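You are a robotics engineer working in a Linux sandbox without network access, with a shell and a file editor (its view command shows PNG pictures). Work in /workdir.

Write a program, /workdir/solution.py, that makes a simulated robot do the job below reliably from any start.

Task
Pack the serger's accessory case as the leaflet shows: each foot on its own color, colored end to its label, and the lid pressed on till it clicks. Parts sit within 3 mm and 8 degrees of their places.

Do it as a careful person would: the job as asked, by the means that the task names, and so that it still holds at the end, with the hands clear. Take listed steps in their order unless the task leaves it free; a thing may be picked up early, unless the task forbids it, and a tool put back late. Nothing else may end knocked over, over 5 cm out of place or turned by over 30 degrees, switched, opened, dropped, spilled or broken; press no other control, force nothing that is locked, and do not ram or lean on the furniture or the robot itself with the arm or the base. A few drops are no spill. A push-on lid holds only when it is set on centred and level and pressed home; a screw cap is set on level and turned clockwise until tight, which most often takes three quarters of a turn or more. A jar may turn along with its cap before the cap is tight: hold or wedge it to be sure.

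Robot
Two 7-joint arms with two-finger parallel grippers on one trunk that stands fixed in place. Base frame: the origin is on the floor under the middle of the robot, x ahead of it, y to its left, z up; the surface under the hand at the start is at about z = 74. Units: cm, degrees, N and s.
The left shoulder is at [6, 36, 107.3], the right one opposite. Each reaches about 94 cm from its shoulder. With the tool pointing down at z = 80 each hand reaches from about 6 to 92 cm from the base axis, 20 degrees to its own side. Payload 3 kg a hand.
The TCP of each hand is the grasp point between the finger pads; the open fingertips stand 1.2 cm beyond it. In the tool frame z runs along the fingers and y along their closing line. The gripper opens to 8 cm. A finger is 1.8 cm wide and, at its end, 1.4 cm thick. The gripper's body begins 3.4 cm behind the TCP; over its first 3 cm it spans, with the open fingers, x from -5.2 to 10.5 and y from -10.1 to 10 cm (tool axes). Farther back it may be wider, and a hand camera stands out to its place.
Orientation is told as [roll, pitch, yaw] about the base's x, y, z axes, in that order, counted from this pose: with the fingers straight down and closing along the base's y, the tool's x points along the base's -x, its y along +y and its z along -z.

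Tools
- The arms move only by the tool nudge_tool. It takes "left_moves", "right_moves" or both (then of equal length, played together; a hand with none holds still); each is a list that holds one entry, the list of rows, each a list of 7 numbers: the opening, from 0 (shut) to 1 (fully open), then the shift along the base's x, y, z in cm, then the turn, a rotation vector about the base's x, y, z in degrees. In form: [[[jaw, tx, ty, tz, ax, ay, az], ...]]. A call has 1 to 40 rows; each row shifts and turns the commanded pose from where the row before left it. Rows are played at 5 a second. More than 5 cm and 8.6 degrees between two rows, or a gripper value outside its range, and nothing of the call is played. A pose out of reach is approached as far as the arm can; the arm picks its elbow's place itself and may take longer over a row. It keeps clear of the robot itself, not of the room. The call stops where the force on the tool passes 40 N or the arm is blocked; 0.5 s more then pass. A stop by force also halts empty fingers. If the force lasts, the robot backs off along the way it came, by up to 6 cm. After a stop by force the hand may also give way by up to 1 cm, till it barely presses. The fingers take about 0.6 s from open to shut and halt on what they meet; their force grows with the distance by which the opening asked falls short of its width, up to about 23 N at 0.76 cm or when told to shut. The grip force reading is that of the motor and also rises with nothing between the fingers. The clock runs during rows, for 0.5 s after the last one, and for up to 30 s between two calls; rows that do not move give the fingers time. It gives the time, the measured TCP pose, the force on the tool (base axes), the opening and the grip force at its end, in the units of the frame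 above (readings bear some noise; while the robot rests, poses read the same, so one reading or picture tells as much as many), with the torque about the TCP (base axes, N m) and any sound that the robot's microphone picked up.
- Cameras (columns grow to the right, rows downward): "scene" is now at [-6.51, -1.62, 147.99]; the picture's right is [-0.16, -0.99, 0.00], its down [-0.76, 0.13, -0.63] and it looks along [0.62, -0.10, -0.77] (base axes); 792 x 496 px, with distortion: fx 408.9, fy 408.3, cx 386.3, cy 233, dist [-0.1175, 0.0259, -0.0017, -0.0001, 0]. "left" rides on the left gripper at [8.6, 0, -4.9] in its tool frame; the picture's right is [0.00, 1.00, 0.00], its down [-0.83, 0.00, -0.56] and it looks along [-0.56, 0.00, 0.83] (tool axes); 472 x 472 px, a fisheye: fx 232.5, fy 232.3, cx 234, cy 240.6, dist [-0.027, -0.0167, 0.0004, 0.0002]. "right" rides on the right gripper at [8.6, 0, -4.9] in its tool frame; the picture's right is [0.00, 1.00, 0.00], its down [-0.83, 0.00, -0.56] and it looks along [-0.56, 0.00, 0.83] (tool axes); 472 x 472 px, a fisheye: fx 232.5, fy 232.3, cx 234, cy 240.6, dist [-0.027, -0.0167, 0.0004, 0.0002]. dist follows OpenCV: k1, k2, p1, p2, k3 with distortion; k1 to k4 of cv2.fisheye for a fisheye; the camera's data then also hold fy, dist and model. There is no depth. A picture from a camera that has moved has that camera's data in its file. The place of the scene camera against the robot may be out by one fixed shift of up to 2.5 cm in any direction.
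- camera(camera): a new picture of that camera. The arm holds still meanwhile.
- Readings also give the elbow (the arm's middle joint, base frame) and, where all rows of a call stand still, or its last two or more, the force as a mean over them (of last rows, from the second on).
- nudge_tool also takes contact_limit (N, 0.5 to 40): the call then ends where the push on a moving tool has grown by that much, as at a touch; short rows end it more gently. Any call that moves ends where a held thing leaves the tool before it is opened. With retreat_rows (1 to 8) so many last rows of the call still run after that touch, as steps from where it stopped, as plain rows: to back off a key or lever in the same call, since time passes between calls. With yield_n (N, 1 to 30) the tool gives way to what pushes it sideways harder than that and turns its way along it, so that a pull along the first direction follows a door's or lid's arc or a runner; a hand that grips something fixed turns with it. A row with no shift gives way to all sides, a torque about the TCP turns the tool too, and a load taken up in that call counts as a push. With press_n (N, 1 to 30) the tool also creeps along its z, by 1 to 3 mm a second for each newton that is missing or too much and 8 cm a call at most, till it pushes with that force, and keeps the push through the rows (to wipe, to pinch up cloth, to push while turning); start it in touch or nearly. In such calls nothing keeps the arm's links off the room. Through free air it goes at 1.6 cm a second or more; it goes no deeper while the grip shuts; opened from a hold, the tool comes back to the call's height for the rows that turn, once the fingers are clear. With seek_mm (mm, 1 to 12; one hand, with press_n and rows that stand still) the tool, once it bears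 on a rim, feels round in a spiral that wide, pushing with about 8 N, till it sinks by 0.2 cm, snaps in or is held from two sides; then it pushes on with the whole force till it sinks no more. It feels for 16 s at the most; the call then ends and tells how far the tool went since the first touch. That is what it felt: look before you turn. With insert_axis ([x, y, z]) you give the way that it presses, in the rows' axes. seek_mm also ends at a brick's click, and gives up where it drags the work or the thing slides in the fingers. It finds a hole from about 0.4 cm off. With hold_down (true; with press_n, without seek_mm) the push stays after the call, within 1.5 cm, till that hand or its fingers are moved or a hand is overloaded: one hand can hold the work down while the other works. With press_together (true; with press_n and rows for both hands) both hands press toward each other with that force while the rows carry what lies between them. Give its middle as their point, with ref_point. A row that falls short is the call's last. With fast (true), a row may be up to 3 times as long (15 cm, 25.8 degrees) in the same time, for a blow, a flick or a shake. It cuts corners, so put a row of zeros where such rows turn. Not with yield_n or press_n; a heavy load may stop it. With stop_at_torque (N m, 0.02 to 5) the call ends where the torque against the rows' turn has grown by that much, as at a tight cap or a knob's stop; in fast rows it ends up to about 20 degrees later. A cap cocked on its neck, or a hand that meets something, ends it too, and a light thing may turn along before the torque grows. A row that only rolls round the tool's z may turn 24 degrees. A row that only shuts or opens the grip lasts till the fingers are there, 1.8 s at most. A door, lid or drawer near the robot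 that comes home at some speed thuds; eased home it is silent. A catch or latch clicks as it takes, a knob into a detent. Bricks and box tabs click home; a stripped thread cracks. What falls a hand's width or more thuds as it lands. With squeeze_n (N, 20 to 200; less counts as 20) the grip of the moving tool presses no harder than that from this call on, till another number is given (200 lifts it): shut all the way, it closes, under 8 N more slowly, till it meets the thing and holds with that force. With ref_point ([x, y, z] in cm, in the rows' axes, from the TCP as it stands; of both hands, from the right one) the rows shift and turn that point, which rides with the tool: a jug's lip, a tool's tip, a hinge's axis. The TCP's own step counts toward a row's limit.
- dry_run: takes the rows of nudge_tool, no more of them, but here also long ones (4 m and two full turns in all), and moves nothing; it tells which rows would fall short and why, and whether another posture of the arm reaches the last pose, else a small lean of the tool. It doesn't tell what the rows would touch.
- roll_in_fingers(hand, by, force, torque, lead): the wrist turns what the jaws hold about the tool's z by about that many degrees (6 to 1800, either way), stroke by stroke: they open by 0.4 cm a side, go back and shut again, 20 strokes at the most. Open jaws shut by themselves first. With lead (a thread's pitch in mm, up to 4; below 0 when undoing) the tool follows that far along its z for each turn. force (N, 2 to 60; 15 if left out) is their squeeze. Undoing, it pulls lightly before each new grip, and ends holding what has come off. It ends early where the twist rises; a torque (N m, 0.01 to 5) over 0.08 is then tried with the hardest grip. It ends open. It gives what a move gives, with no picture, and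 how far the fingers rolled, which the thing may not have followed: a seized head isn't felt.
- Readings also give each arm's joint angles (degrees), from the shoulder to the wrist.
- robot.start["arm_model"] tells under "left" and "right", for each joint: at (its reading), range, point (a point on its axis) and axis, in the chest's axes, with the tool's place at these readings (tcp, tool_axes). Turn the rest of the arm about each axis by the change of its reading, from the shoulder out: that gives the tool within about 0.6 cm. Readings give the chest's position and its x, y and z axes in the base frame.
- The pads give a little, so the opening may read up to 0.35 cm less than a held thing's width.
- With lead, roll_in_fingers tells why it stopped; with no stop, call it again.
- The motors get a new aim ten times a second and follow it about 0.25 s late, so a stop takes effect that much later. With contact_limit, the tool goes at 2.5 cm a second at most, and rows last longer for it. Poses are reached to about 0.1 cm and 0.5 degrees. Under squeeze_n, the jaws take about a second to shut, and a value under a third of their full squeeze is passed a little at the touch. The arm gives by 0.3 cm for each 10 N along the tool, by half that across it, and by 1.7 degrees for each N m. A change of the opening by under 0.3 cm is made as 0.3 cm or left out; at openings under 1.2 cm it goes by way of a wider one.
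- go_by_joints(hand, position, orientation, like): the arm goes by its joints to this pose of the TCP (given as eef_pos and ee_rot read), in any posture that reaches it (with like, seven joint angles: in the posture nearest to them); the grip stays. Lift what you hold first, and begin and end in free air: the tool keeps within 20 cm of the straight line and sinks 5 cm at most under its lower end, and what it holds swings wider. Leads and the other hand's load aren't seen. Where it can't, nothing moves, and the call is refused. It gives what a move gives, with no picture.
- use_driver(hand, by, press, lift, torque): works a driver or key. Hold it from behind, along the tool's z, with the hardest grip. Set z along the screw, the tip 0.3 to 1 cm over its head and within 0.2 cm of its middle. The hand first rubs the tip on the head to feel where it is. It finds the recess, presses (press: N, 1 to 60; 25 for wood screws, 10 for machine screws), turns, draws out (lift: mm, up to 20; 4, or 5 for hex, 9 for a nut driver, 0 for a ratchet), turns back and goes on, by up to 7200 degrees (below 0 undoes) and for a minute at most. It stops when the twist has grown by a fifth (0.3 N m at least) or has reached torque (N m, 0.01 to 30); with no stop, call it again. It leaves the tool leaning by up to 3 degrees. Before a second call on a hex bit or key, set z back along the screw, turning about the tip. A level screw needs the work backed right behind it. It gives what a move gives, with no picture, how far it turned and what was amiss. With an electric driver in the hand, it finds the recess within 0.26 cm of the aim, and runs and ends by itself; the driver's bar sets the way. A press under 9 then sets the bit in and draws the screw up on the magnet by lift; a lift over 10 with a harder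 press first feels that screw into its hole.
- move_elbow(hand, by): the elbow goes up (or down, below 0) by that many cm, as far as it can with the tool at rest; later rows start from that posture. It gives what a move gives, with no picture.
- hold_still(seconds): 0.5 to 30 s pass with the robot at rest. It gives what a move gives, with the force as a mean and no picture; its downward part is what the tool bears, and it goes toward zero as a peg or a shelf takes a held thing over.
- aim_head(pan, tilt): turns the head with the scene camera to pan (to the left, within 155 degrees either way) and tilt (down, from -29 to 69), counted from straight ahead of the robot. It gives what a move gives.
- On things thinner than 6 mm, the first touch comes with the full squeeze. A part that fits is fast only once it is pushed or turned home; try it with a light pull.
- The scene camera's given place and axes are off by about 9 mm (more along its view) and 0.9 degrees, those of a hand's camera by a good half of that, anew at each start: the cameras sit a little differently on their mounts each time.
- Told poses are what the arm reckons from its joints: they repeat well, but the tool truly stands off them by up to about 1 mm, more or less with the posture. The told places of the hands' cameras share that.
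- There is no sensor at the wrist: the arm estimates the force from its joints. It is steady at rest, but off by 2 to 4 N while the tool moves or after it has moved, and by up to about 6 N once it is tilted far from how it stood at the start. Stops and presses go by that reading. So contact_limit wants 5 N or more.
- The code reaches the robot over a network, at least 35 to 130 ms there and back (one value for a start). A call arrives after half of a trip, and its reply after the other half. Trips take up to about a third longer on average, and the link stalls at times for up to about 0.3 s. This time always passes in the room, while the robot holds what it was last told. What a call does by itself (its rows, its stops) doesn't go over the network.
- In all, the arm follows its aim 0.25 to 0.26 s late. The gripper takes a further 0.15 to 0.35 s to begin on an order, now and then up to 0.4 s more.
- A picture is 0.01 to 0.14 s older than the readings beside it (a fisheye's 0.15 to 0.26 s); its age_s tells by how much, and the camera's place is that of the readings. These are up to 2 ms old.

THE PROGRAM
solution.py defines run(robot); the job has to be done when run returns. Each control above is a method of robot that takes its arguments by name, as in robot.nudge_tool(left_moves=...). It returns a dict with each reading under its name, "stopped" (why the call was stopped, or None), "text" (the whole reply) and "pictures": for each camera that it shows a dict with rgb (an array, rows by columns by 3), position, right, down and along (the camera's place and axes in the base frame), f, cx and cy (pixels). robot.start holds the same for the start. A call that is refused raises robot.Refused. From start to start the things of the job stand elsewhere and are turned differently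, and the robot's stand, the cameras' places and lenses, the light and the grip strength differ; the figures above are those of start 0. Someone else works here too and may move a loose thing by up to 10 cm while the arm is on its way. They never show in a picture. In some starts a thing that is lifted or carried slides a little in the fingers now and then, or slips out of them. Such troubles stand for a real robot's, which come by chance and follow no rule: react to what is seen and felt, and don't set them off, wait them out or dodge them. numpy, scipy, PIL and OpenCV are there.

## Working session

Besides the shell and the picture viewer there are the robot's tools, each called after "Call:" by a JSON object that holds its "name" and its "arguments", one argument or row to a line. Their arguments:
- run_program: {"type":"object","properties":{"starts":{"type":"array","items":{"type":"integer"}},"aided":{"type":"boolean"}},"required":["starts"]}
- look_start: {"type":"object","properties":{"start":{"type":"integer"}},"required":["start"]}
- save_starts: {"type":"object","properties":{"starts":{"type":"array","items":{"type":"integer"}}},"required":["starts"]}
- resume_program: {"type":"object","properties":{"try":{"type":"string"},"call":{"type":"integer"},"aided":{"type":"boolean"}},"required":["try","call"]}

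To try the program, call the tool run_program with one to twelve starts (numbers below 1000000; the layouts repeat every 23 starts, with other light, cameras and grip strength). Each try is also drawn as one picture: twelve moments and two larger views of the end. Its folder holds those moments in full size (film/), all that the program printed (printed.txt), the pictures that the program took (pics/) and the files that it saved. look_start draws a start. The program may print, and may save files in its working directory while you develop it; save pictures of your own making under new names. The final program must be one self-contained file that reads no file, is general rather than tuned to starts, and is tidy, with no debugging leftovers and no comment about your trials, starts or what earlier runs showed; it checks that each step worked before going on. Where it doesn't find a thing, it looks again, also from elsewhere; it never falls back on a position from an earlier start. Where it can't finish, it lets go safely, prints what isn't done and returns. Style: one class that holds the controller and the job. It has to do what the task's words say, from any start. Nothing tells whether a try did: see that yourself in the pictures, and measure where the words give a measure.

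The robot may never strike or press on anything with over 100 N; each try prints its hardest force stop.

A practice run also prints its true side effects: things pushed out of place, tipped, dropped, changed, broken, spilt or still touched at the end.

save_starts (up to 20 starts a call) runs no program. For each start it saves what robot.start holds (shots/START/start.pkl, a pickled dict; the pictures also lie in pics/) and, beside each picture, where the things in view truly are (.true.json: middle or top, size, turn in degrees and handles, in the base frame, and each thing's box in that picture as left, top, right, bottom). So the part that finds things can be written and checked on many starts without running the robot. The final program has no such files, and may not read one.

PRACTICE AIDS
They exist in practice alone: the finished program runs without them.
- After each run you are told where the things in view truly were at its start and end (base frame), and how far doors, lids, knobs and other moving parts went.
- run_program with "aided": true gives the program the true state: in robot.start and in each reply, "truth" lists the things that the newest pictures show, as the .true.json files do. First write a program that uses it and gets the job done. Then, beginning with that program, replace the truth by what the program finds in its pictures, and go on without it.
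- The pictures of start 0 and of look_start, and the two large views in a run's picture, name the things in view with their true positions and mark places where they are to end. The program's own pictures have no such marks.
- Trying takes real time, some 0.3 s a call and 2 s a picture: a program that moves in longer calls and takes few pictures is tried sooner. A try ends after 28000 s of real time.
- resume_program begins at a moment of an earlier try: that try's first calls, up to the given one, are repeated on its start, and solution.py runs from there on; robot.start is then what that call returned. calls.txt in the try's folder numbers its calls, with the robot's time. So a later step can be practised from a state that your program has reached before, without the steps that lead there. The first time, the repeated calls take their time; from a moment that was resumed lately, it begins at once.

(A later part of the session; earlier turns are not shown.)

Call:
{"name": "run_program", "arguments": {
  "starts": [0,7,9,13,4],
  "aided": true
}}

```text
start 0: the program ran to its end; ended at 227 s after 201 calls; force stops 0; side effects: none; picture: runs/006_start0/film.png
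truly, at the start (base frame, cm): accessory case middle [61.0, -9.0, 75.9], turned -90.0 degrees; blind hem foot middle [68.0, 16.9, 75.6], turned 135.0 degrees; elastic foot middle [54.8, 27.1, 75.6], turned 8.0 degrees; piping foot middle [40.3, 22.6, 74.7], turned -130.0 degrees; beading foot middle [56.5, 36.0, 74.8], turned 85.0 degrees; ruffle foot middle [61.7, 23.9, 75.7], turned 161.0 degrees; cording foot middle [54.5, 20.3, 75.7], turned -150.0 degrees; oil bottle middle [45.8, -10.5, 74.8], turned 45.0 degrees; needle case middle [71.9, -4.5, 75.6], turned -79.0 degrees; thimble middle [79.9, 8.9, 76.0], turned 12.0 degrees; looper brush middle [76.2, -13.0, 75.6], turned -86.0 degrees; needle inserter middle [83.1, 18.0, 75.2], turned 126.0 degrees; accessory case lid middle [59.0, -34.3, 77.7], turned 161.0 degrees; accessory board middle [66.2, -9.0, 74.4], turned -90.0 degrees; teal t-shirt middle [64.7, -62.1, 76.8], its own corners (two of the hem, then the upper outer ends) [[58.4, -60.3, 74.2], [61.3, -69.0, 74.2], [64.3, -71.7, 74.1], [60.3, -53.9, 74.1]], the middle of its top edge [74.7, -64.2, 74.2], 20% lying open
truly, at the end (base frame, cm): accessory case middle [61.0, -9.0, 75.9], turned -90.0 degrees; blind hem foot middle [68.0, 16.9, 75.6], turned 135.0 degrees; elastic foot middle [54.8, 27.1, 75.6], turned 8.0 degrees; piping foot middle [40.3, 22.6, 74.7], turned -130.0 degrees; beading foot middle [56.5, 36.0, 74.8], turned 85.0 degrees; ruffle foot middle [61.7, 23.9, 75.7], turned 161.0 degrees; cording foot middle [54.5, 20.3, 75.7], turned -150.0 degrees; oil bottle middle [45.8, -10.5, 74.8], turned 45.0 degrees; needle case middle [71.9, -4.5, 75.6], turned -79.0 degrees; thimble middle [79.9, 8.9, 76.0], turned 12.0 degrees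; looper brush middle [76.2, -13.0, 75.6], turned -86.0 degrees; needle inserter middle [83.1, 18.0, 75.2], turned 126.0 degrees; accessory case lid middle [59.0, -34.3, 77.7], turned 161.0 degrees; accessory case leaflet middle [93.4, -10.1, 87.3], turned -92.0 degrees; accessory board middle [66.2, -9.0, 74.4], turned -90.0 degrees

start 7: the program ran to its end; ended at 63 s after 55 calls; force stops 0; side effects: none; picture: runs/006_start7/film.png
truly, at the start (base frame, cm): accessory case middle [66.0, -4.0, 75.9], turned -90.0 degrees; blind hem foot middle [81.5, 33.0, 75.6], turned 111.0 degrees; elastic foot middle [55.8, 24.8, 75.5], turned -54.0 degrees; piping foot middle [50.5, -1.5, 74.7], turned 31.0 degrees; beading foot middle [68.8, 34.1, 75.7], turned -2.0 degrees; ruffle foot middle [61.1, 35.3, 75.3], turned 112.0 degrees; cording foot middle [69.7, 26.1, 75.7], turned -41.0 degrees; oil bottle middle [72.9, 18.4, 75.7], turned -105.0 degrees; needle case middle [78.5, 6.1, 75.6], turned 135.0 degrees; thimble middle [44.2, 4.2, 75.1], turned 145.0 degrees; looper brush middle [81.3, -10.1, 75.6], turned -139.0 degrees; needle inserter middle [63.2, 17.3, 75.6], turned -73.0 degrees; accessory case lid middle [71.2, -28.2, 77.7], turned 14.0 degrees; accessory board middle [71.2, -4.0, 74.4], turned -90.0 degrees
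truly, at the end (base frame, cm): accessory case middle [66.0, -4.0, 75.9], turned -90.0 degrees; blind hem foot middle [81.5, 33.0, 75.6], turned 111.0 degrees; elastic foot middle [55.8, 24.8, 75.5], turned -54.0 degrees; piping foot middle [50.5, -1.5, 74.7], turned 31.0 degrees; beading foot middle [68.8, 34.1, 75.7], turned -2.0 degrees; ruffle foot middle [61.1, 35.3, 75.3], turned 112.0 degrees; cording foot middle [69.7, 26.1, 75.7], turned -41.0 degrees; oil bottle middle [72.9, 18.4, 75.7], turned -105.0 degrees; needle case middle [78.5, 6.1, 75.6], turned 135.0 degrees; thimble middle [44.2, 4.2, 75.1], turned 145.0 degrees; looper brush middle [81.3, -10.1, 75.6], turned -139.0 degrees; needle inserter middle [63.2, 17.3, 75.6], turned -73.0 degrees; accessory case lid middle [71.2, -28.2, 77.7], turned 14.0 degrees; teal t-shirt middle [69.7, -57.1, 76.8], its own corners (two of the hem, then the upper outer ends) [[63.4, -55.3, 74.2], [66.3, -64.0, 74.2], [69.3, -66.7, 74.1], [65.3, -48.8, 74.1]], the middle of its top edge [79.7, -59.2, 74.2], 20% lying open

start 9: the program ran to its end; ended at 62 s after 51 calls; force stops 0; side effects: none; picture: runs/006_start9/film.png
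truly, at the start (base frame, cm): accessory case middle [61.0, -4.0, 75.9], turned -90.0 degrees; blind hem foot middle [56.6, 17.6, 75.6], turned -152.0 degrees; elastic foot middle [53.0, 40.3, 74.7], turned -156.0 degrees; piping foot middle [62.1, 29.0, 75.6], turned 55.0 degrees; beading foot middle [77.1, 29.8, 75.7], turned 84.0 degrees; ruffle foot middle [37.8, 25.9, 74.8], turned 61.0 degrees; cording foot middle [90.7, 15.3, 74.8], turned -119.0 degrees; oil bottle middle [71.9, 15.5, 75.7], turned -12.0 degrees; needle case middle [71.6, -3.9, 75.6], turned 97.0 degrees; thimble middle [83.4, 16.0, 74.8], turned -88.0 degrees; looper brush middle [46.8, 6.3, 74.7], turned 51.0 degrees; needle inserter middle [79.3, -9.9, 75.6], turned -147.0 degrees; accessory case lid middle [66.2, -30.5, 77.7], turned 0.0 degrees; accessory board middle [66.2, -4.0, 74.4], turned -90.0 degrees
truly, at the end (base frame, cm): accessory case middle [61.0, -4.0, 75.9], turned -90.0 degrees; blind hem foot middle [56.6, 17.6, 75.6], turned -152.0 degrees; elastic foot middle [53.0, 40.3, 74.7], turned -156.0 degrees; piping foot middle [62.1, 29.0, 75.6], turned 55.0 degrees; beading foot middle [77.1, 29.8, 75.7], turned 84.0 degrees; ruffle foot middle [37.8, 25.9, 74.8], turned 61.0 degrees; cording foot middle [90.7, 15.3, 74.8], turned -119.0 degrees; oil bottle middle [71.9, 15.5, 75.7], turned -12.0 degrees; needle case middle [71.6, -3.9, 75.6], turned 97.0 degrees; thimble middle [83.4, 16.0, 74.8], turned -88.0 degrees; looper brush middle [46.8, 6.3, 74.7], turned 51.0 degrees; needle inserter middle [79.3, -9.9, 75.6], turned -147.0 degrees; accessory case lid middle [66.2, -30.5, 77.7], turned 0.0 degrees; teal t-shirt middle [64.7, -57.1, 76.8], its own corners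 (two of the hem, then the upper outer ends) [[58.4, -55.3, 74.2], [61.3, -64.0, 74.2], [64.3, -66.7, 74.1], [60.3, -48.9, 74.1]], the middle of its top edge [74.7, -59.2, 74.2], 20% lying open
move left [79.2 -3.9 80. ] [0. 0. 0.] [75.91, -3.82, 80.01] [0.1, -0.1, 0.2] None [28.3, 80.8, 5.3, 26.5, -5.6, 72.7, 30.9] [-0.4, -1.0, 0.5] 8.0
move left [ 71.6 -11.5  80. ] [  0.   0. -90.] [71.49, -10.52, 80.08] [-0.1, 0.1, -90.0] None [32.1, 83.2, 14.0, 22.6, -14.5, 75.0, -52.3] [0.4, -0.2, -0.2] 8.0

start 13: the program ran to its end; ended at 45 s after 36 calls; force stops 0; side effects: none; picture: runs/006_start13/film.png
truly, at the start (base frame, cm): accessory case middle [66.0, 1.0, 75.9], turned -90.0 degrees; blind hem foot middle [82.8, 18.8, 75.6], turned -138.0 degrees; elastic foot middle [63.9, 44.7, 74.7], turned -88.0 degrees; piping foot middle [77.5, 19.9, 75.6], turned -164.0 degrees; beading foot middle [54.3, 29.2, 74.9], turned 175.0 degrees; ruffle foot middle [80.3, 40.6, 75.3], turned -142.0 degrees; cording foot middle [68.9, 19.1, 75.7], turned 79.0 degrees; oil bottle middle [66.0, 31.2, 75.7], turned -130.0 degrees; needle case middle [80.7, 11.0, 75.6], turned -95.0 degrees; thimble middle [69.7, 37.2, 76.0], turned -101.0 degrees; looper brush middle [84.8, 8.6, 75.6], turned 100.0 degrees; needle inserter middle [81.0, 32.1, 75.6], turned 44.0 degrees; accessory case lid middle [65.3, -28.6, 77.7], turned -159.0 degrees; accessory board middle [71.2, 1.0, 74.4], turned -90.0 degrees; teal t-shirt middle [69.7, -52.1, 76.8], its own corners (two of the hem, then the upper outer ends) [[63.4, -50.3, 74.2], [66.3, -59.0, 74.2], [69.3, -61.7, 74.1], [65.3, -43.8, 74.1]], the middle of its top edge [79.7, -54.2, 74.2], 20% lying open
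truly, at the end (base frame, cm): accessory case middle [66.0, 1.0, 75.9], turned -90.0 degrees; blind hem foot middle [82.8, 18.8, 75.6], turned -138.0 degrees; elastic foot middle [63.9, 44.7, 74.7], turned -88.0 degrees; piping foot middle [77.5, 19.9, 75.6], turned -164.0 degrees; beading foot middle [54.3, 29.2, 74.9], turned 175.0 degrees; ruffle foot middle [80.3, 40.6, 75.3], turned -142.0 degrees; cording foot middle [68.9, 19.1, 75.7], turned 79.0 degrees; oil bottle middle [66.0, 31.2, 75.7], turned -130.0 degrees; needle case middle [80.7, 11.0, 75.6], turned -95.0 degrees; thimble middle [69.7, 37.2, 76.0], turned -101.0 degrees; looper brush middle [84.8, 8.6, 75.6], turned 100.0 degrees; needle inserter middle [81.0, 32.1, 75.6], turned 44.0 degrees; accessory case lid middle [65.3, -28.6, 77.7], turned -159.0 degrees; teal t-shirt middle [69.7, -52.1, 76.8], its own corners (two of the hem, then the upper outer ends) [[63.4, -50.3, 74.2], [66.3, -59.0, 74.2], [69.3, -61.7, 74.1], [65.3, -43.8, 74.1]], the middle of its top edge [79.7, -54.2, 74.2], 20% lying open

start 4: the program ran to its end; ended at 48 s after 36 calls; force stops 0; side effects: none; picture: runs/006_start4/film.png
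truly, at the start (base frame, cm): accessory case middle [70.9, -9.7, 75.9], turned -91.0 degrees; blind hem foot middle [85.1, 23.8, 75.6], turned -48.0 degrees; elastic foot middle [83.1, 32.5, 74.7], turned 156.0 degrees; piping foot middle [60.3, 28.4, 75.2], turned -159.0 degrees; beading foot middle [92.7, 24.2, 75.3], turned -112.0 degrees; ruffle foot middle [82.4, 14.5, 75.7], turned -152.0 degrees; cording foot middle [74.0, 16.2, 75.7], turned -32.0 degrees; oil bottle middle [58.8, 19.8, 75.2], turned -96.0 degrees; needle case middle [85.7, 0.2, 75.6], turned -96.0 degrees; thimble middle [61.7, 36.2, 75.1], turned 86.0 degrees; looper brush middle [83.9, -19.1, 75.6], turned 83.0 degrees; needle inserter middle [89.5, 12.5, 75.6], turned -131.0 degrees; accessory case lid middle [75.9, -38.7, 77.7], turned 25.0 degrees; accessory board middle [76.1, -9.7, 74.4], turned -91.0 degrees
truly, at the end (base frame, cm): accessory case middle [70.9, -9.7, 75.9], turned -91.0 degrees; blind hem foot middle [85.1, 23.8, 75.6], turned -48.0 degrees; elastic foot middle [83.1, 32.5, 74.7], turned 156.0 degrees; piping foot middle [60.3, 28.4, 75.2], turned -159.0 degrees; beading foot middle [92.7, 24.2, 75.3], turned -112.0 degrees; ruffle foot middle [82.4, 14.5, 75.7], turned -152.0 degrees; cording foot middle [74.0, 16.2, 75.7], turned -32.0 degrees; oil bottle middle [58.8, 19.8, 75.2], turned -96.0 degrees; needle case middle [85.7, 0.2, 75.6], turned -96.0 degrees; thimble middle [61.7, 36.2, 75.1], turned 86.0 degrees; looper brush middle [83.9, -19.1, 75.6], turned 83.0 degrees; needle inserter middle [89.5, 12.5, 75.6], turned -131.0 degrees; accessory case lid middle [75.9, -38.7, 77.7], turned 25.0 degrees
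```

```bash
cd /workdir; cat > dev/cam.py <<'E'
import numpy as np, cv2, pickle
from scipy.spatial.transform import Rotation as Rot
R0=np.diag([-1.,1,-1])
def rpy(r): return Rot.from_euler('xyz',r,degrees=True).as_matrix()@R0
class Cam:
    def __init__(s,p,delta=np.zeros(6)):
        s.p=p; s.rgb=p['rgb']
        R=np.array([p['right'],p['down'],p['along']],float).T
        u,_,vt=np.linalg.svd(R); s.Rg=u@vt; s.tg=np.array(p['position'],float)
        s.f=np.array([p['f'],p['fy']]); s.c=np.array([p['cx'],p['cy']]); s.k=np.array(p['dist']); s.set(delta)
    def set(s,d):
        s.t=s.tg+s.Rg@d[:3]; s.R=s.Rg@Rot.from_rotvec(d[3:6]).as_matrix(); return s
    def proj(s,P):
        q=(np.asarray(P)-s.t)@s.R; r=np.hypot(q[...,0],q[...,1])+1e-12
        if s.p['model']=='fisheye':
            th=np.arctan2(r,q[...,2]); t2=th*th; k=s.k
            d=th*(1+t2*(k[0]+t2*(k[1]+t2*(k[2]+t2*k[3]))))
            return q[...,:2]*(d/r)[...,None]*s.f+s.c
        x=q[...,0]/q[...,2]; y=q[...,1]/q[...,2]; r2=x*x+y*y; k=s.k
        g=1+r2*(k[0]+r2*(k[1]+r2*k[4]))
        return np.stack([x*g+2*k[2]*x*y+k[3]*(r2+2*x*x),y*g+k[2]*(r2+2*y*y)+2*k[3]*x*y],-1)*s.f+s.c
    def ray(s,uv):
        m=(np.asarray(uv,float)-s.c)/s.f; d=np.hypot(m[...,0],m[...,1])+1e-12; th=d.copy(); k=s.k
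        for _ in range(8):
            t2=th*th; th=d/(1+t2*(k[0]+t2*(k[1]+t2*(k[2]+t2*k[3]))))
        q=np.concatenate([m*(np.sin(th)/d)[...,None],np.cos(th)[...,None]],-1)
        return q@s.R.T
    def ortho(s,o,ex,ey,w,h,res):
        a=(np.arange(int(w*res))+.5)/res-w/2; b=h/2-(np.arange(int(h*res))+.5)/res
        P=np.array(o)+a[None,:,None]*np.array(ex)+b[:,None,None]*np.array(ey)
        uv=s.proj(P).astype(np.float32)
        return cv2.remap(s.rgb,uv[...,0],uv[...,1],cv2.INTER_CUBIC)
    def zoom(s,P,half,size,up=(0,0,1)):
        z=np.array(P)-s.t; z/=np.linalg.norm(z); x=np.cross(z,up); x/=np.linalg.norm(x); y=np.cross(x,z)
        return s.ortho(P,x,y,2*half,2*half,size/(2*half)+1e-9)
def load(run): return pickle.load(open(f'/workdir/runs/{run}/log.pkl','rb'))
def save(n,im): cv2.imwrite('/workdir/tmp/'+n,np.ascontiguousarray(im[:,:,::-1]))
def grid(ims,n):
    ims=list(ims)
    while len(ims)%n: ims.append(np.zeros_like(ims[0]))
    return np.vstack([np.hstack(ims[i:i+n]) for i in range(0,len(ims),n)])
E
cat > dev/ba.py <<'E'
import sys; sys.path.insert(0,'/workdir/dev')
from cam import *
from scipy.optimize import least_squares
def calibrate(cams,extra=False):
    # match on table-plane rectified views
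    sift=cv2.SIFT_create(1500,contrastThreshold=0.02); F=[]
    for c in cams:
        o=c.t+c.R[:,2]*(c.t[2]-76)/-c.R[2,2]; o[2]=76.9; res=20
        im=c.ortho(o,[1,0,0],[0,1,0],36,36,res); g=cv2.cvtColor(im,cv2.COLOR_RGB2GRAY)
        k,d=sift.detectAndCompute(g,None); xy=np.array([p.pt for p in k])
        P=o+np.c_[(xy[:,0]+.5)/res-18,18-(xy[:,1]+.5)/res,0*xy[:,0]]; uv=c.proj(P)
        ok=(np.hypot(*(uv-c.c).T)<215)&(uv[:,1]<310)
        F.append((P[ok],uv[ok],d[ok]))
    M=[]; bf=cv2.BFMatcher()
    for i in range(len(cams)):
        for j in range(i):
            if min(len(F[i][0]),len(F[j][0]))<3: continue
            for a,b in bf.knnMatch(F[i][2],F[j][2],k=2):
                if a.distance<0.75*b.distance and np.linalg.norm(F[i][0][a.queryIdx]-F[j][0][a.trainIdx])<2.5:
                    M.append((i,j,*F[i][1][a.queryIdx],*F[j][1][a.trainIdx]))
    M=np.array(M); I=M[:,0].astype(int); J=M[:,1].astype(int); c0=cams[0]; f0=c0.f.copy(); cc0=c0.c.copy()
    def res(d,ret=False):
        for c in cams: c.set(d)
        if extra: 
            for c in cams: c.f=f0*(1+d[6]); c.c=cc0+d[7:9]
        Rs=np.array([c.R for c in cams]); ts=np.array([c.t for c in cams])
        a=np.einsum('nij,nj->ni',Rs[I],c0.ray(M[:,2:4])@c0.R); b=np.einsum('nij,nj->ni',Rs[J],c0.ray(M[:,4:6])@c0.R)
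        n=np.cross(a,b); nn=np.linalg.norm(n,axis=1); return ((ts[I]-ts[J])*n).sum(1)/np.maximum(nn,.2)
    r=least_squares(res,np.zeros(9 if extra else 6),loss='soft_l1',f_scale=.05)
    r=least_squares(res,r.x,loss='cauchy',f_scale=.03)
    e=res(r.x); print(len(M),'delta',r.x[:3].round(3),np.degrees(r.x[3:6]).round(2),r.x[6:].round(4),'med err',np.median(abs(e)).round(4))
    return r.x
if __name__=='__main__':
    D={}
    for run in sys.argv[1:]:
        L=load(run)
        for h in ('left','right'):
            P=[l[2]['pictures'][h] for l in L if l[1]==h and l[0]!='leaf']
            if len(P)>4:
                print(run,h); calibrate([Cam(p) for p in P[:30]],True); D[run,h]=calibrate([Cam(p) for p in P[:30]])
    pickle.dump(D,open('/workdir/tmp/deltas.pkl','wb'))
E
python3 dev/ba.py 006_start0 006_start7 006_start9 006_start13 006_start4
```

```text
006_start0 left
2591 delta [-0.102 -1.856  1.739] [-0.42 -0.41  0.58] [-2.0000e-04 -1.5347e+00  1.8410e-01] med err 0.0243
2591 delta [-0.108 -1.704  1.517] [-0.37  0.01  0.58] [] med err 0.0245
006_start0 right
2255 delta [ 0.116  0.718 -1.18 ] [-0.08  0.11 -0.35] [ 0.0018  1.5011 -1.586 ] med err 0.0346
2255 delta [ 0.115  0.898 -1.343] [-0.41 -0.28 -0.36] [] med err 0.035
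006_start7 left
2542 delta [-0.14   1.156 -2.314] [0.22 0.56 0.29] [ 0.0028  0.9476 -0.8361] med err 0.0234
2542 delta [-0.142  1.207 -2.32 ] [0.02 0.32 0.28] [] med err 0.025
006_start9 left
2964 delta [ 0.091 -1.223 -0.239] [-0.58  0.4   0.11] [ 3.0000e-03 -8.6590e-01  4.1521e+00] med err 0.0391
2964 delta [ 0.085 -1.177 -0.337] [0.32 0.66 0.13] [] med err 0.0409
006_start13 left
1470 delta [ 0.442  0.301 -0.31 ] [-0.35 -0.23 -0.36] [-2.5000e-03 -2.7556e+00  3.8560e-01] med err 0.0191
1470 delta [ 0.427  0.458 -0.577] [-0.25  0.56 -0.42] [] med err 0.0204
006_start4 left
1886 delta [-0.234  0.226 -0.788] [-0.39  0.65  0.02] [ 1.7000e-03 -1.7415e+00  2.2310e+00] med err 0.0207
1886 delta [-0.248  0.534 -1.282] [ 0.06  1.16 -0.01] [] med err 0.0208
```

```bash
cd /workdir; cat > dev/ba.py <<'E'
import sys; sys.path.insert(0,'/workdir/dev')
from cam import *
from scipy.optimize import least_squares
def calibrate(cams,case):
    sift=cv2.SIFT_create(1500,contrastThreshold=0.02); F=[]
    for c in cams:
        o=c.t+c.R[:,2]*(c.t[2]-76)/-c.R[2,2]; o[2]=76.9; res=20
        im=c.ortho(o,[1,0,0],[0,1,0],36,36,res); g=cv2.cvtColor(im,cv2.COLOR_RGB2GRAY)
        k,d=sift.detectAndCompute(g,None); xy=np.array([p.pt for p in k])
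        P=o+np.c_[(xy[:,0]+.5)/res-18,18-(xy[:,1]+.5)/res,0*xy[:,0]]; uv=c.proj(P)
        ok=(np.hypot(*(uv-c.c).T)<215)&(uv[:,1]<310)
        F.append((P[ok],uv[ok],d[ok]))
    M=[]; bf=cv2.BFMatcher()
    for i in range(len(cams)):
        for j in range(i):
            if min(len(F[i][0]),len(F[j][0]))<3: continue
            for a,b in bf.knnMatch(F[i][2],F[j][2],k=2):
                if a.distance<0.75*b.distance and np.linalg.norm(F[i][0][a.queryIdx]-F[j][0][a.trainIdx])<2.5:
                    M.append((i,j,*F[i][1][a.queryIdx],*F[j][1][a.trainIdx]))
    M=np.array(M); I=M[:,0].astype(int); J=M[:,1].astype(int); c0=cams[0]
    zc=np.array([0,-.5612,.8277])
    def res(d,ret=False):
        for c in cams: c.set(d)
        Rs=np.array([c.R for c in cams]); ts=np.array([c.t for c in cams])
        a=np.einsum('nij,nj->ni',Rs[I],c0.ray(M[:,2:4])@c0.R); b=np.einsum('nij,nj->ni',Rs[J],c0.ray(M[:,4:6])@c0.R)
        n=np.cross(a,b); nn=np.linalg.norm(n,axis=1)
        if ret:
            s=(np.cross(ts[J]-ts[I],b)*n).sum(1)/nn**2
            return (ts[I]+a*s[:,None])[nn>.4]
        return np.r_[((ts[I]-ts[J])*n).sum(1)/np.maximum(nn,.2),d[:3]@zc*10]
    r=least_squares(res,np.zeros(6),loss='soft_l1',f_scale=.05)
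    r=least_squares(res,r.x,loss='cauchy',f_scale=.03)
    e=res(r.x); P=res(r.x,True); q=P[:,:2]-case[:2]; on=(abs(q[:,0]-(-6))<1)&(abs(q[:,1])<11)
    z=np.median(P[on,2]); d=r.x.copy(); d[:3]+=zc*(z-76.92)
    P=res(d,True); h,b=np.histogram(P[:,2],np.arange(73.5,77.5,.1)); 
    print(len(M),'delta',d[:3].round(3),np.degrees(d[3:6]).round(2),'med err',np.median(abs(e)).round(4),'peaks',[(round(b[i]+.05,2),int(h[i])) for i in np.argsort(-h)[:6]])
    return d
if __name__=='__main__':
    D={}
    for run in sys.argv[1:]:
        L=load(run); case=np.array([t for t in L[0][2]['truth'] if t['name']=='accessory case'][0]['centre'])
        for h in ('left','right'):
            P=[l[2]['pictures'][h] for l in L if l[1]==h and l[0]!='leaf']
            if len(P)>4:
                print(run,h,end=' '); D[run,h]=calibrate([Cam(p) for p in P[:30]],case)
    pickle.dump(D,open('/workdir/tmp/deltas.pkl','wb'))
E
python3 dev/ba.py 006_start0 006_start7 006_start9 006_start13 006_start4 2>&1 | sed 's/np.float64//g'
cat > dev/v1.py <<'E'
import sys; sys.path.insert(0,'/workdir/dev')
from cam import *
D=pickle.load(open('/workdir/tmp/deltas.pkl','rb'))
L=load('006_start0')
ims=[]
for l in L:
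    if l[0]=='case':
        c=Cam(l[2]['pictures'][l[1]],D['006_start0',l[1]])
        ims.append(c.ortho([61,-9,76.9],[0,-1,0],[1,0,0],26,17,70))
ims=np.array(ims,float); ims/=np.median(ims[:,300:900,300:1500],axis=(1,2),keepdims=True)
im=np.clip(np.median(ims,0)*[190,140,85],0,255).astype(np.uint8)
for x in range(-13,14):
    cv2.line(im,(int((x+13)*70),0),(int((x+13)*70),12),(255,255,255)); cv2.putText(im,str(x),(int((x+13)*70)-8,26),0,.45,(255,255,0))
for y in range(-8,9):
    cv2.line(im,(0,int((8.5-y)*70)),(12,int((8.5-y)*70)),(255,255,255)); cv2.putText(im,str(y),(14,int((8.5-y)*70)+5),0,.45,(255,255,0))
save('a.png',im)
E
python3 dev/v1.py
```

```text
006_start0 left 2591 delta [-0.123 -0.691 -0.001] [-0.43  0.08  0.49] med err 0.0258 peaks [((76.95), 570), ((76.85), 277), ((76.25), 47), ((76.35), 46), ((76.75), 38), ((76.55), 37)]
006_start0 right 2255 delta [ 0.115 -0.178  0.235] [-0.41 -0.28 -0.35] med err 0.0356 peaks [((76.95), 416), ((76.85), 379), ((77.05), 90), ((76.75), 89), ((76.65), 24), ((76.05), 10)]
006_start7 left 2542 delta [-0.156 -0.49   0.19 ] [0.04 0.38 0.29] med err 0.0263 peaks [((76.95), 553), ((76.85), 324), ((77.05), 193), ((76.75), 54), ((76.65), 42), ((76.35), 31)]
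006_start9 left 2964 delta [ 0.085 -0.599 -1.189] [0.32 0.66 0.13] med err 0.0406 peaks [((76.95), 822), ((76.85), 544), ((77.05), 189), ((76.75), 147), ((76.65), 44), ((77.15), 26)]
006_start13 left 1470 delta [ 0.429 -0.398  0.697] [-0.23  0.54 -0.38] med err 0.0208 peaks [((76.95), 428), ((76.85), 156), ((77.05), 37), ((76.75), 17), ((75.75), 9), ((75.85), 6)]
006_start4 left 1886 delta [-0.249 -0.296 -0.056] [ 0.06  1.17 -0.01] med err 0.021 peaks [((76.95), 486), ((76.85), 219), ((76.75), 37), ((77.05), 24), ((76.65), 11), ((77.35), 9)]
```

View /workdir/tmp/a.png

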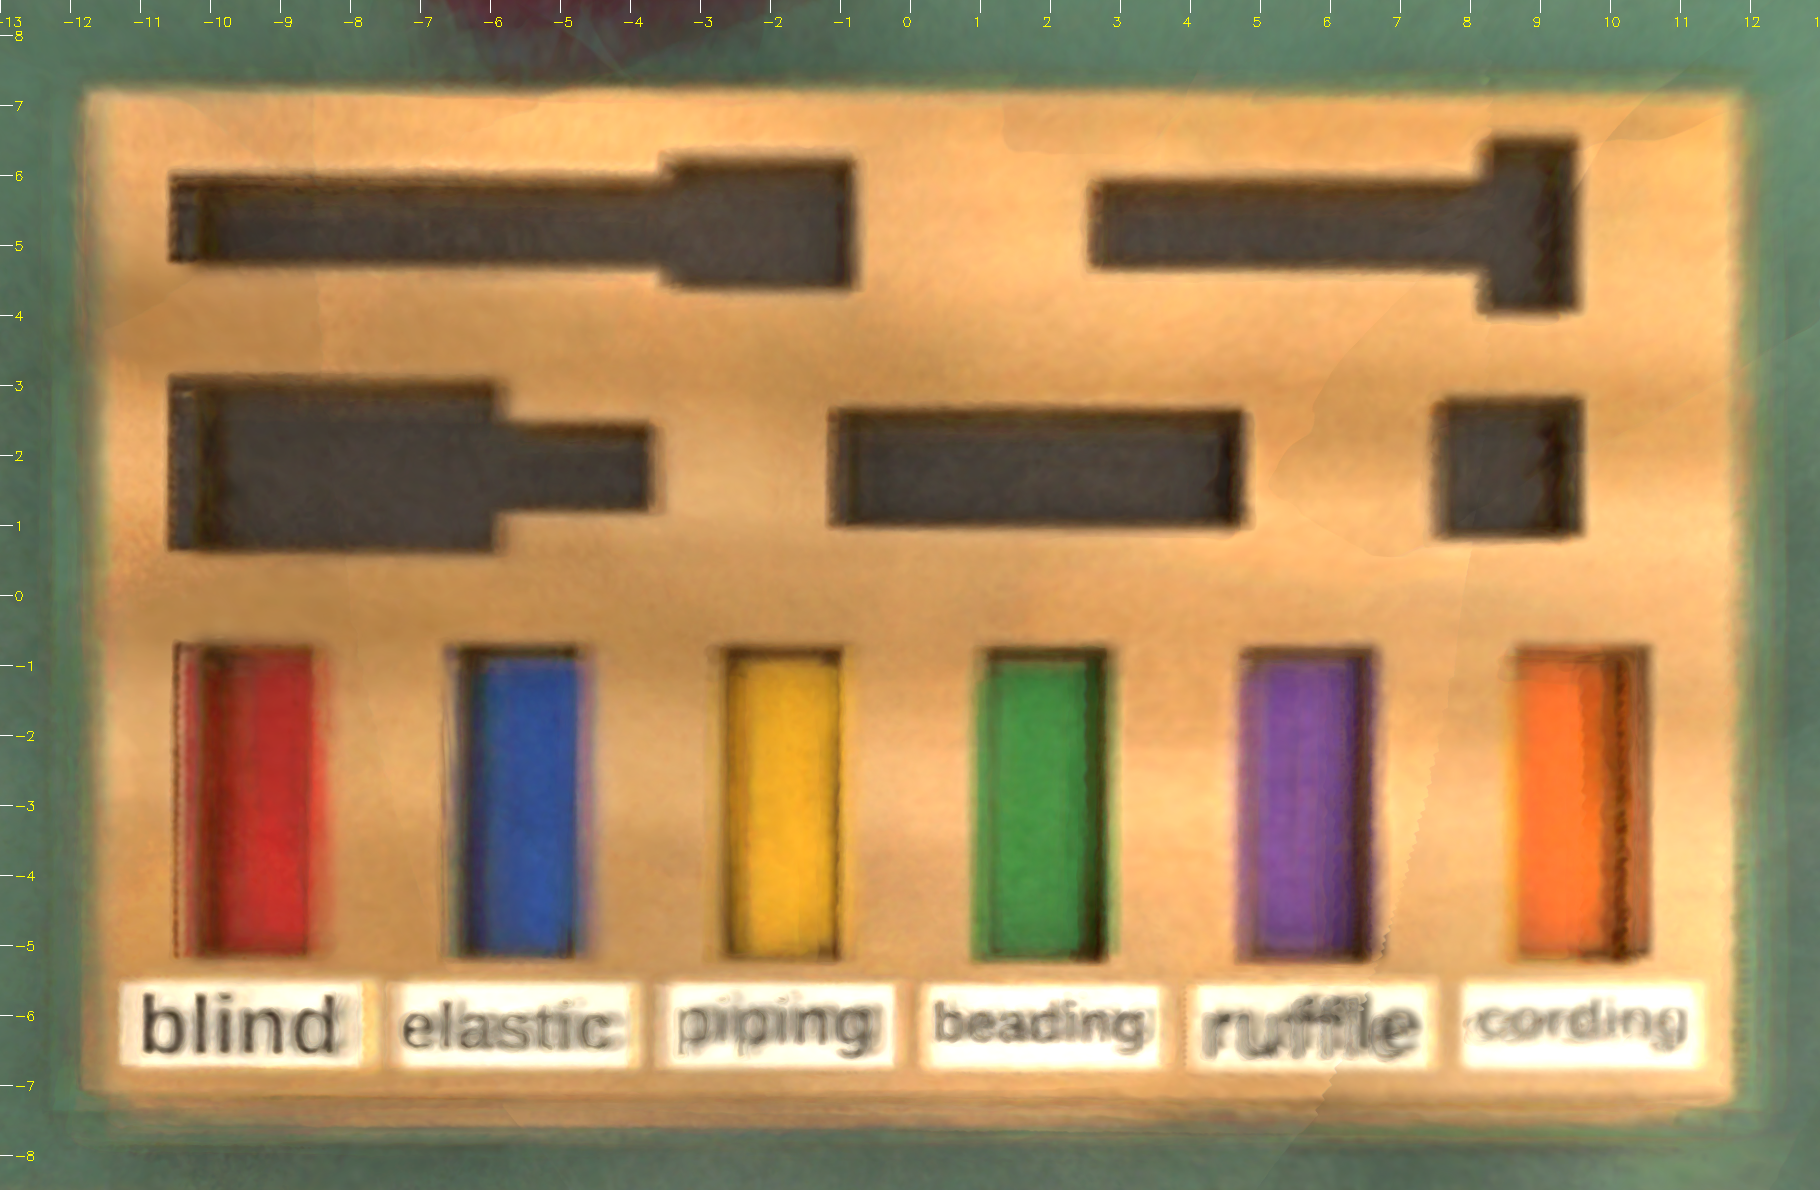

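```bash
cd /workdir; cat > dev/v2.py <<'E'
import sys; sys.path.insert(0,'/workdir/dev')
from cam import *
D=pickle.load(open('/workdir/tmp/deltas.pkl','rb'))
def views(run,n,half,size):
    L=load(run); out=[]
    for l in L:
        if l[0]==n:
            t=[t for t in l[2]['truth'] if t['name']==n][0]
            c=Cam(l[2]['pictures'][l[1]],D[run,l[1]])
            im=c.zoom(t['centre'],half,size); out.append((255*np.clip(im/255*1.25,0,1)**.75).astype(np.uint8))
    return out[1:]
ims=[]
for n in ['blind hem foot','elastic foot','piping foot','beading foot','ruffle foot','cording foot']:
    ims+=views('006_start0',n,2.7,240)
ims+=views('006_start13','beading foot',2.7,240)
save('a.png',grid(ims,8))
ims=views('006_start0','oil bottle',3.8,240)+views('006_start4','oil bottle',3.8,240)+views('006_start7','needle inserter',3.8,240)+views('006_start7','thimble',2,240)+views('006_start9','looper brush',5.2,240)+views('006_start9','needle case',3.5,240)
save('b.png',grid(ims,8))
E
python3 dev/v2.py
```

```text
(no output)
```

View /workdir/tmp/a.png

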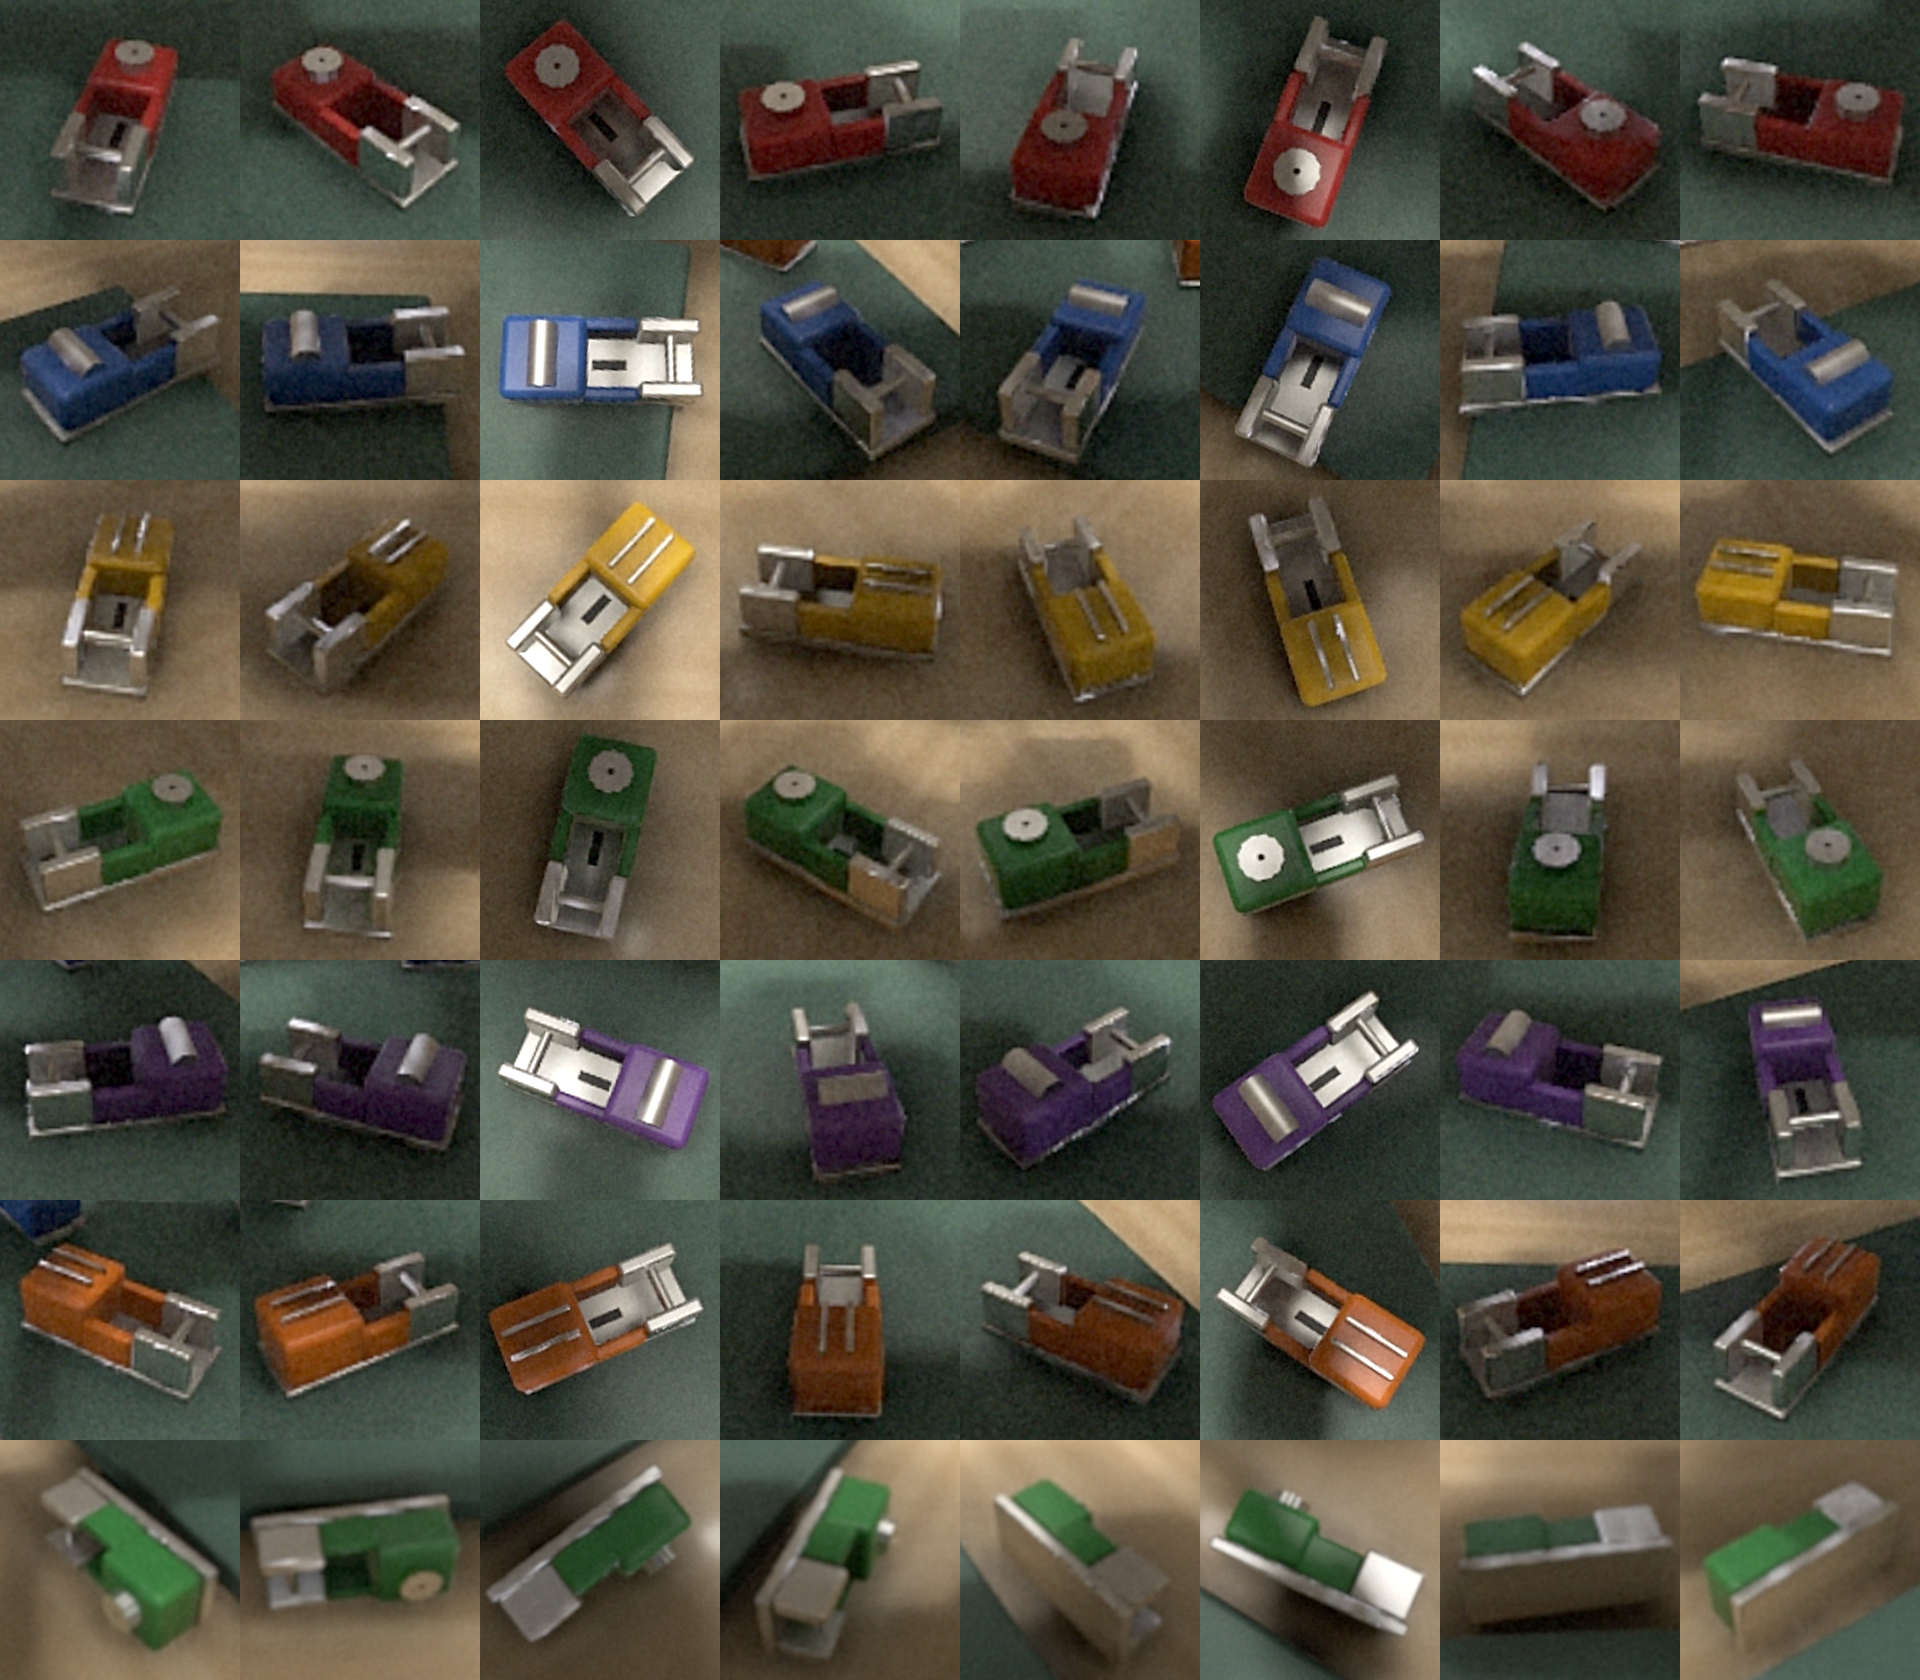

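View /workdir/tmp/b.png

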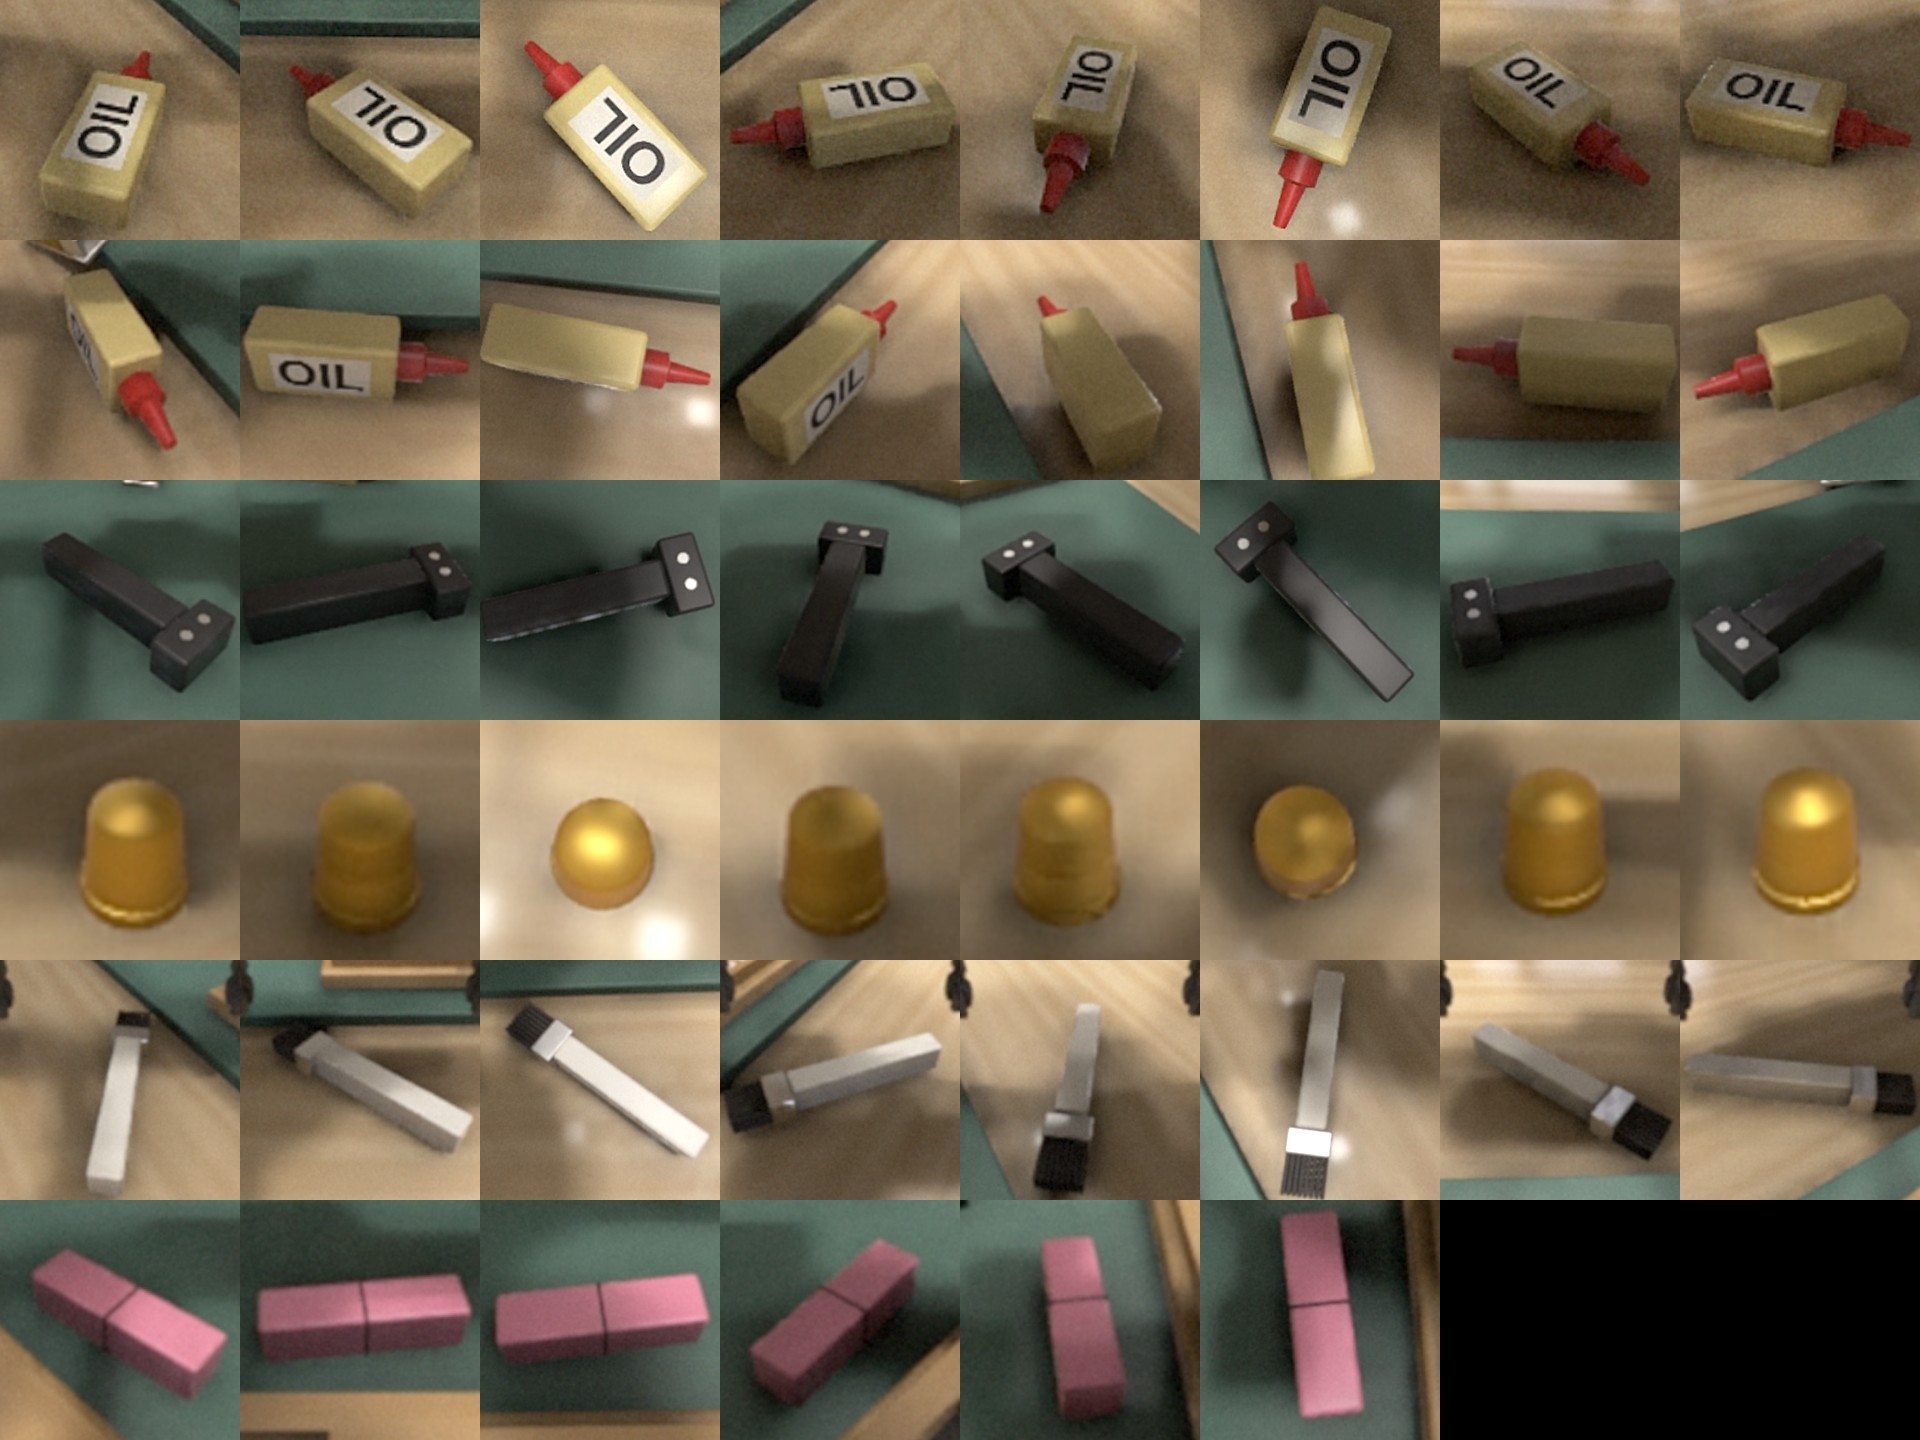

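```bash
cd /workdir; cat > dev/v3.py <<'E'
import sys; sys.path.insert(0,'/workdir/dev')
from cam import *
D=pickle.load(open('/workdir/tmp/deltas.pkl','rb'))
L=load('006_start0')
ims=[l[2]['pictures'][l[1]]['rgb'][::-1,::-1] for l in L if l[0]=='lid']
g=lambda im:(255*np.clip(im/255*1.3,0,1)**.75).astype(np.uint8)
save('a.png',g(grid([ims[i] for i in (0,2,3,4,5,7,8,9)],4)))
ims=[l[2]['pictures'][l[1]]['rgb'][::-1,::-1] for l in L if l[0]=='leaf']
save('b.png',g(cv2.resize(grid([ims[0][80:330],ims[2][80:330]],1),None,fx=2.5,fy=2.5,interpolation=cv2.INTER_CUBIC)))
E
python3 dev/v3.py
```

```text
(no output)
```

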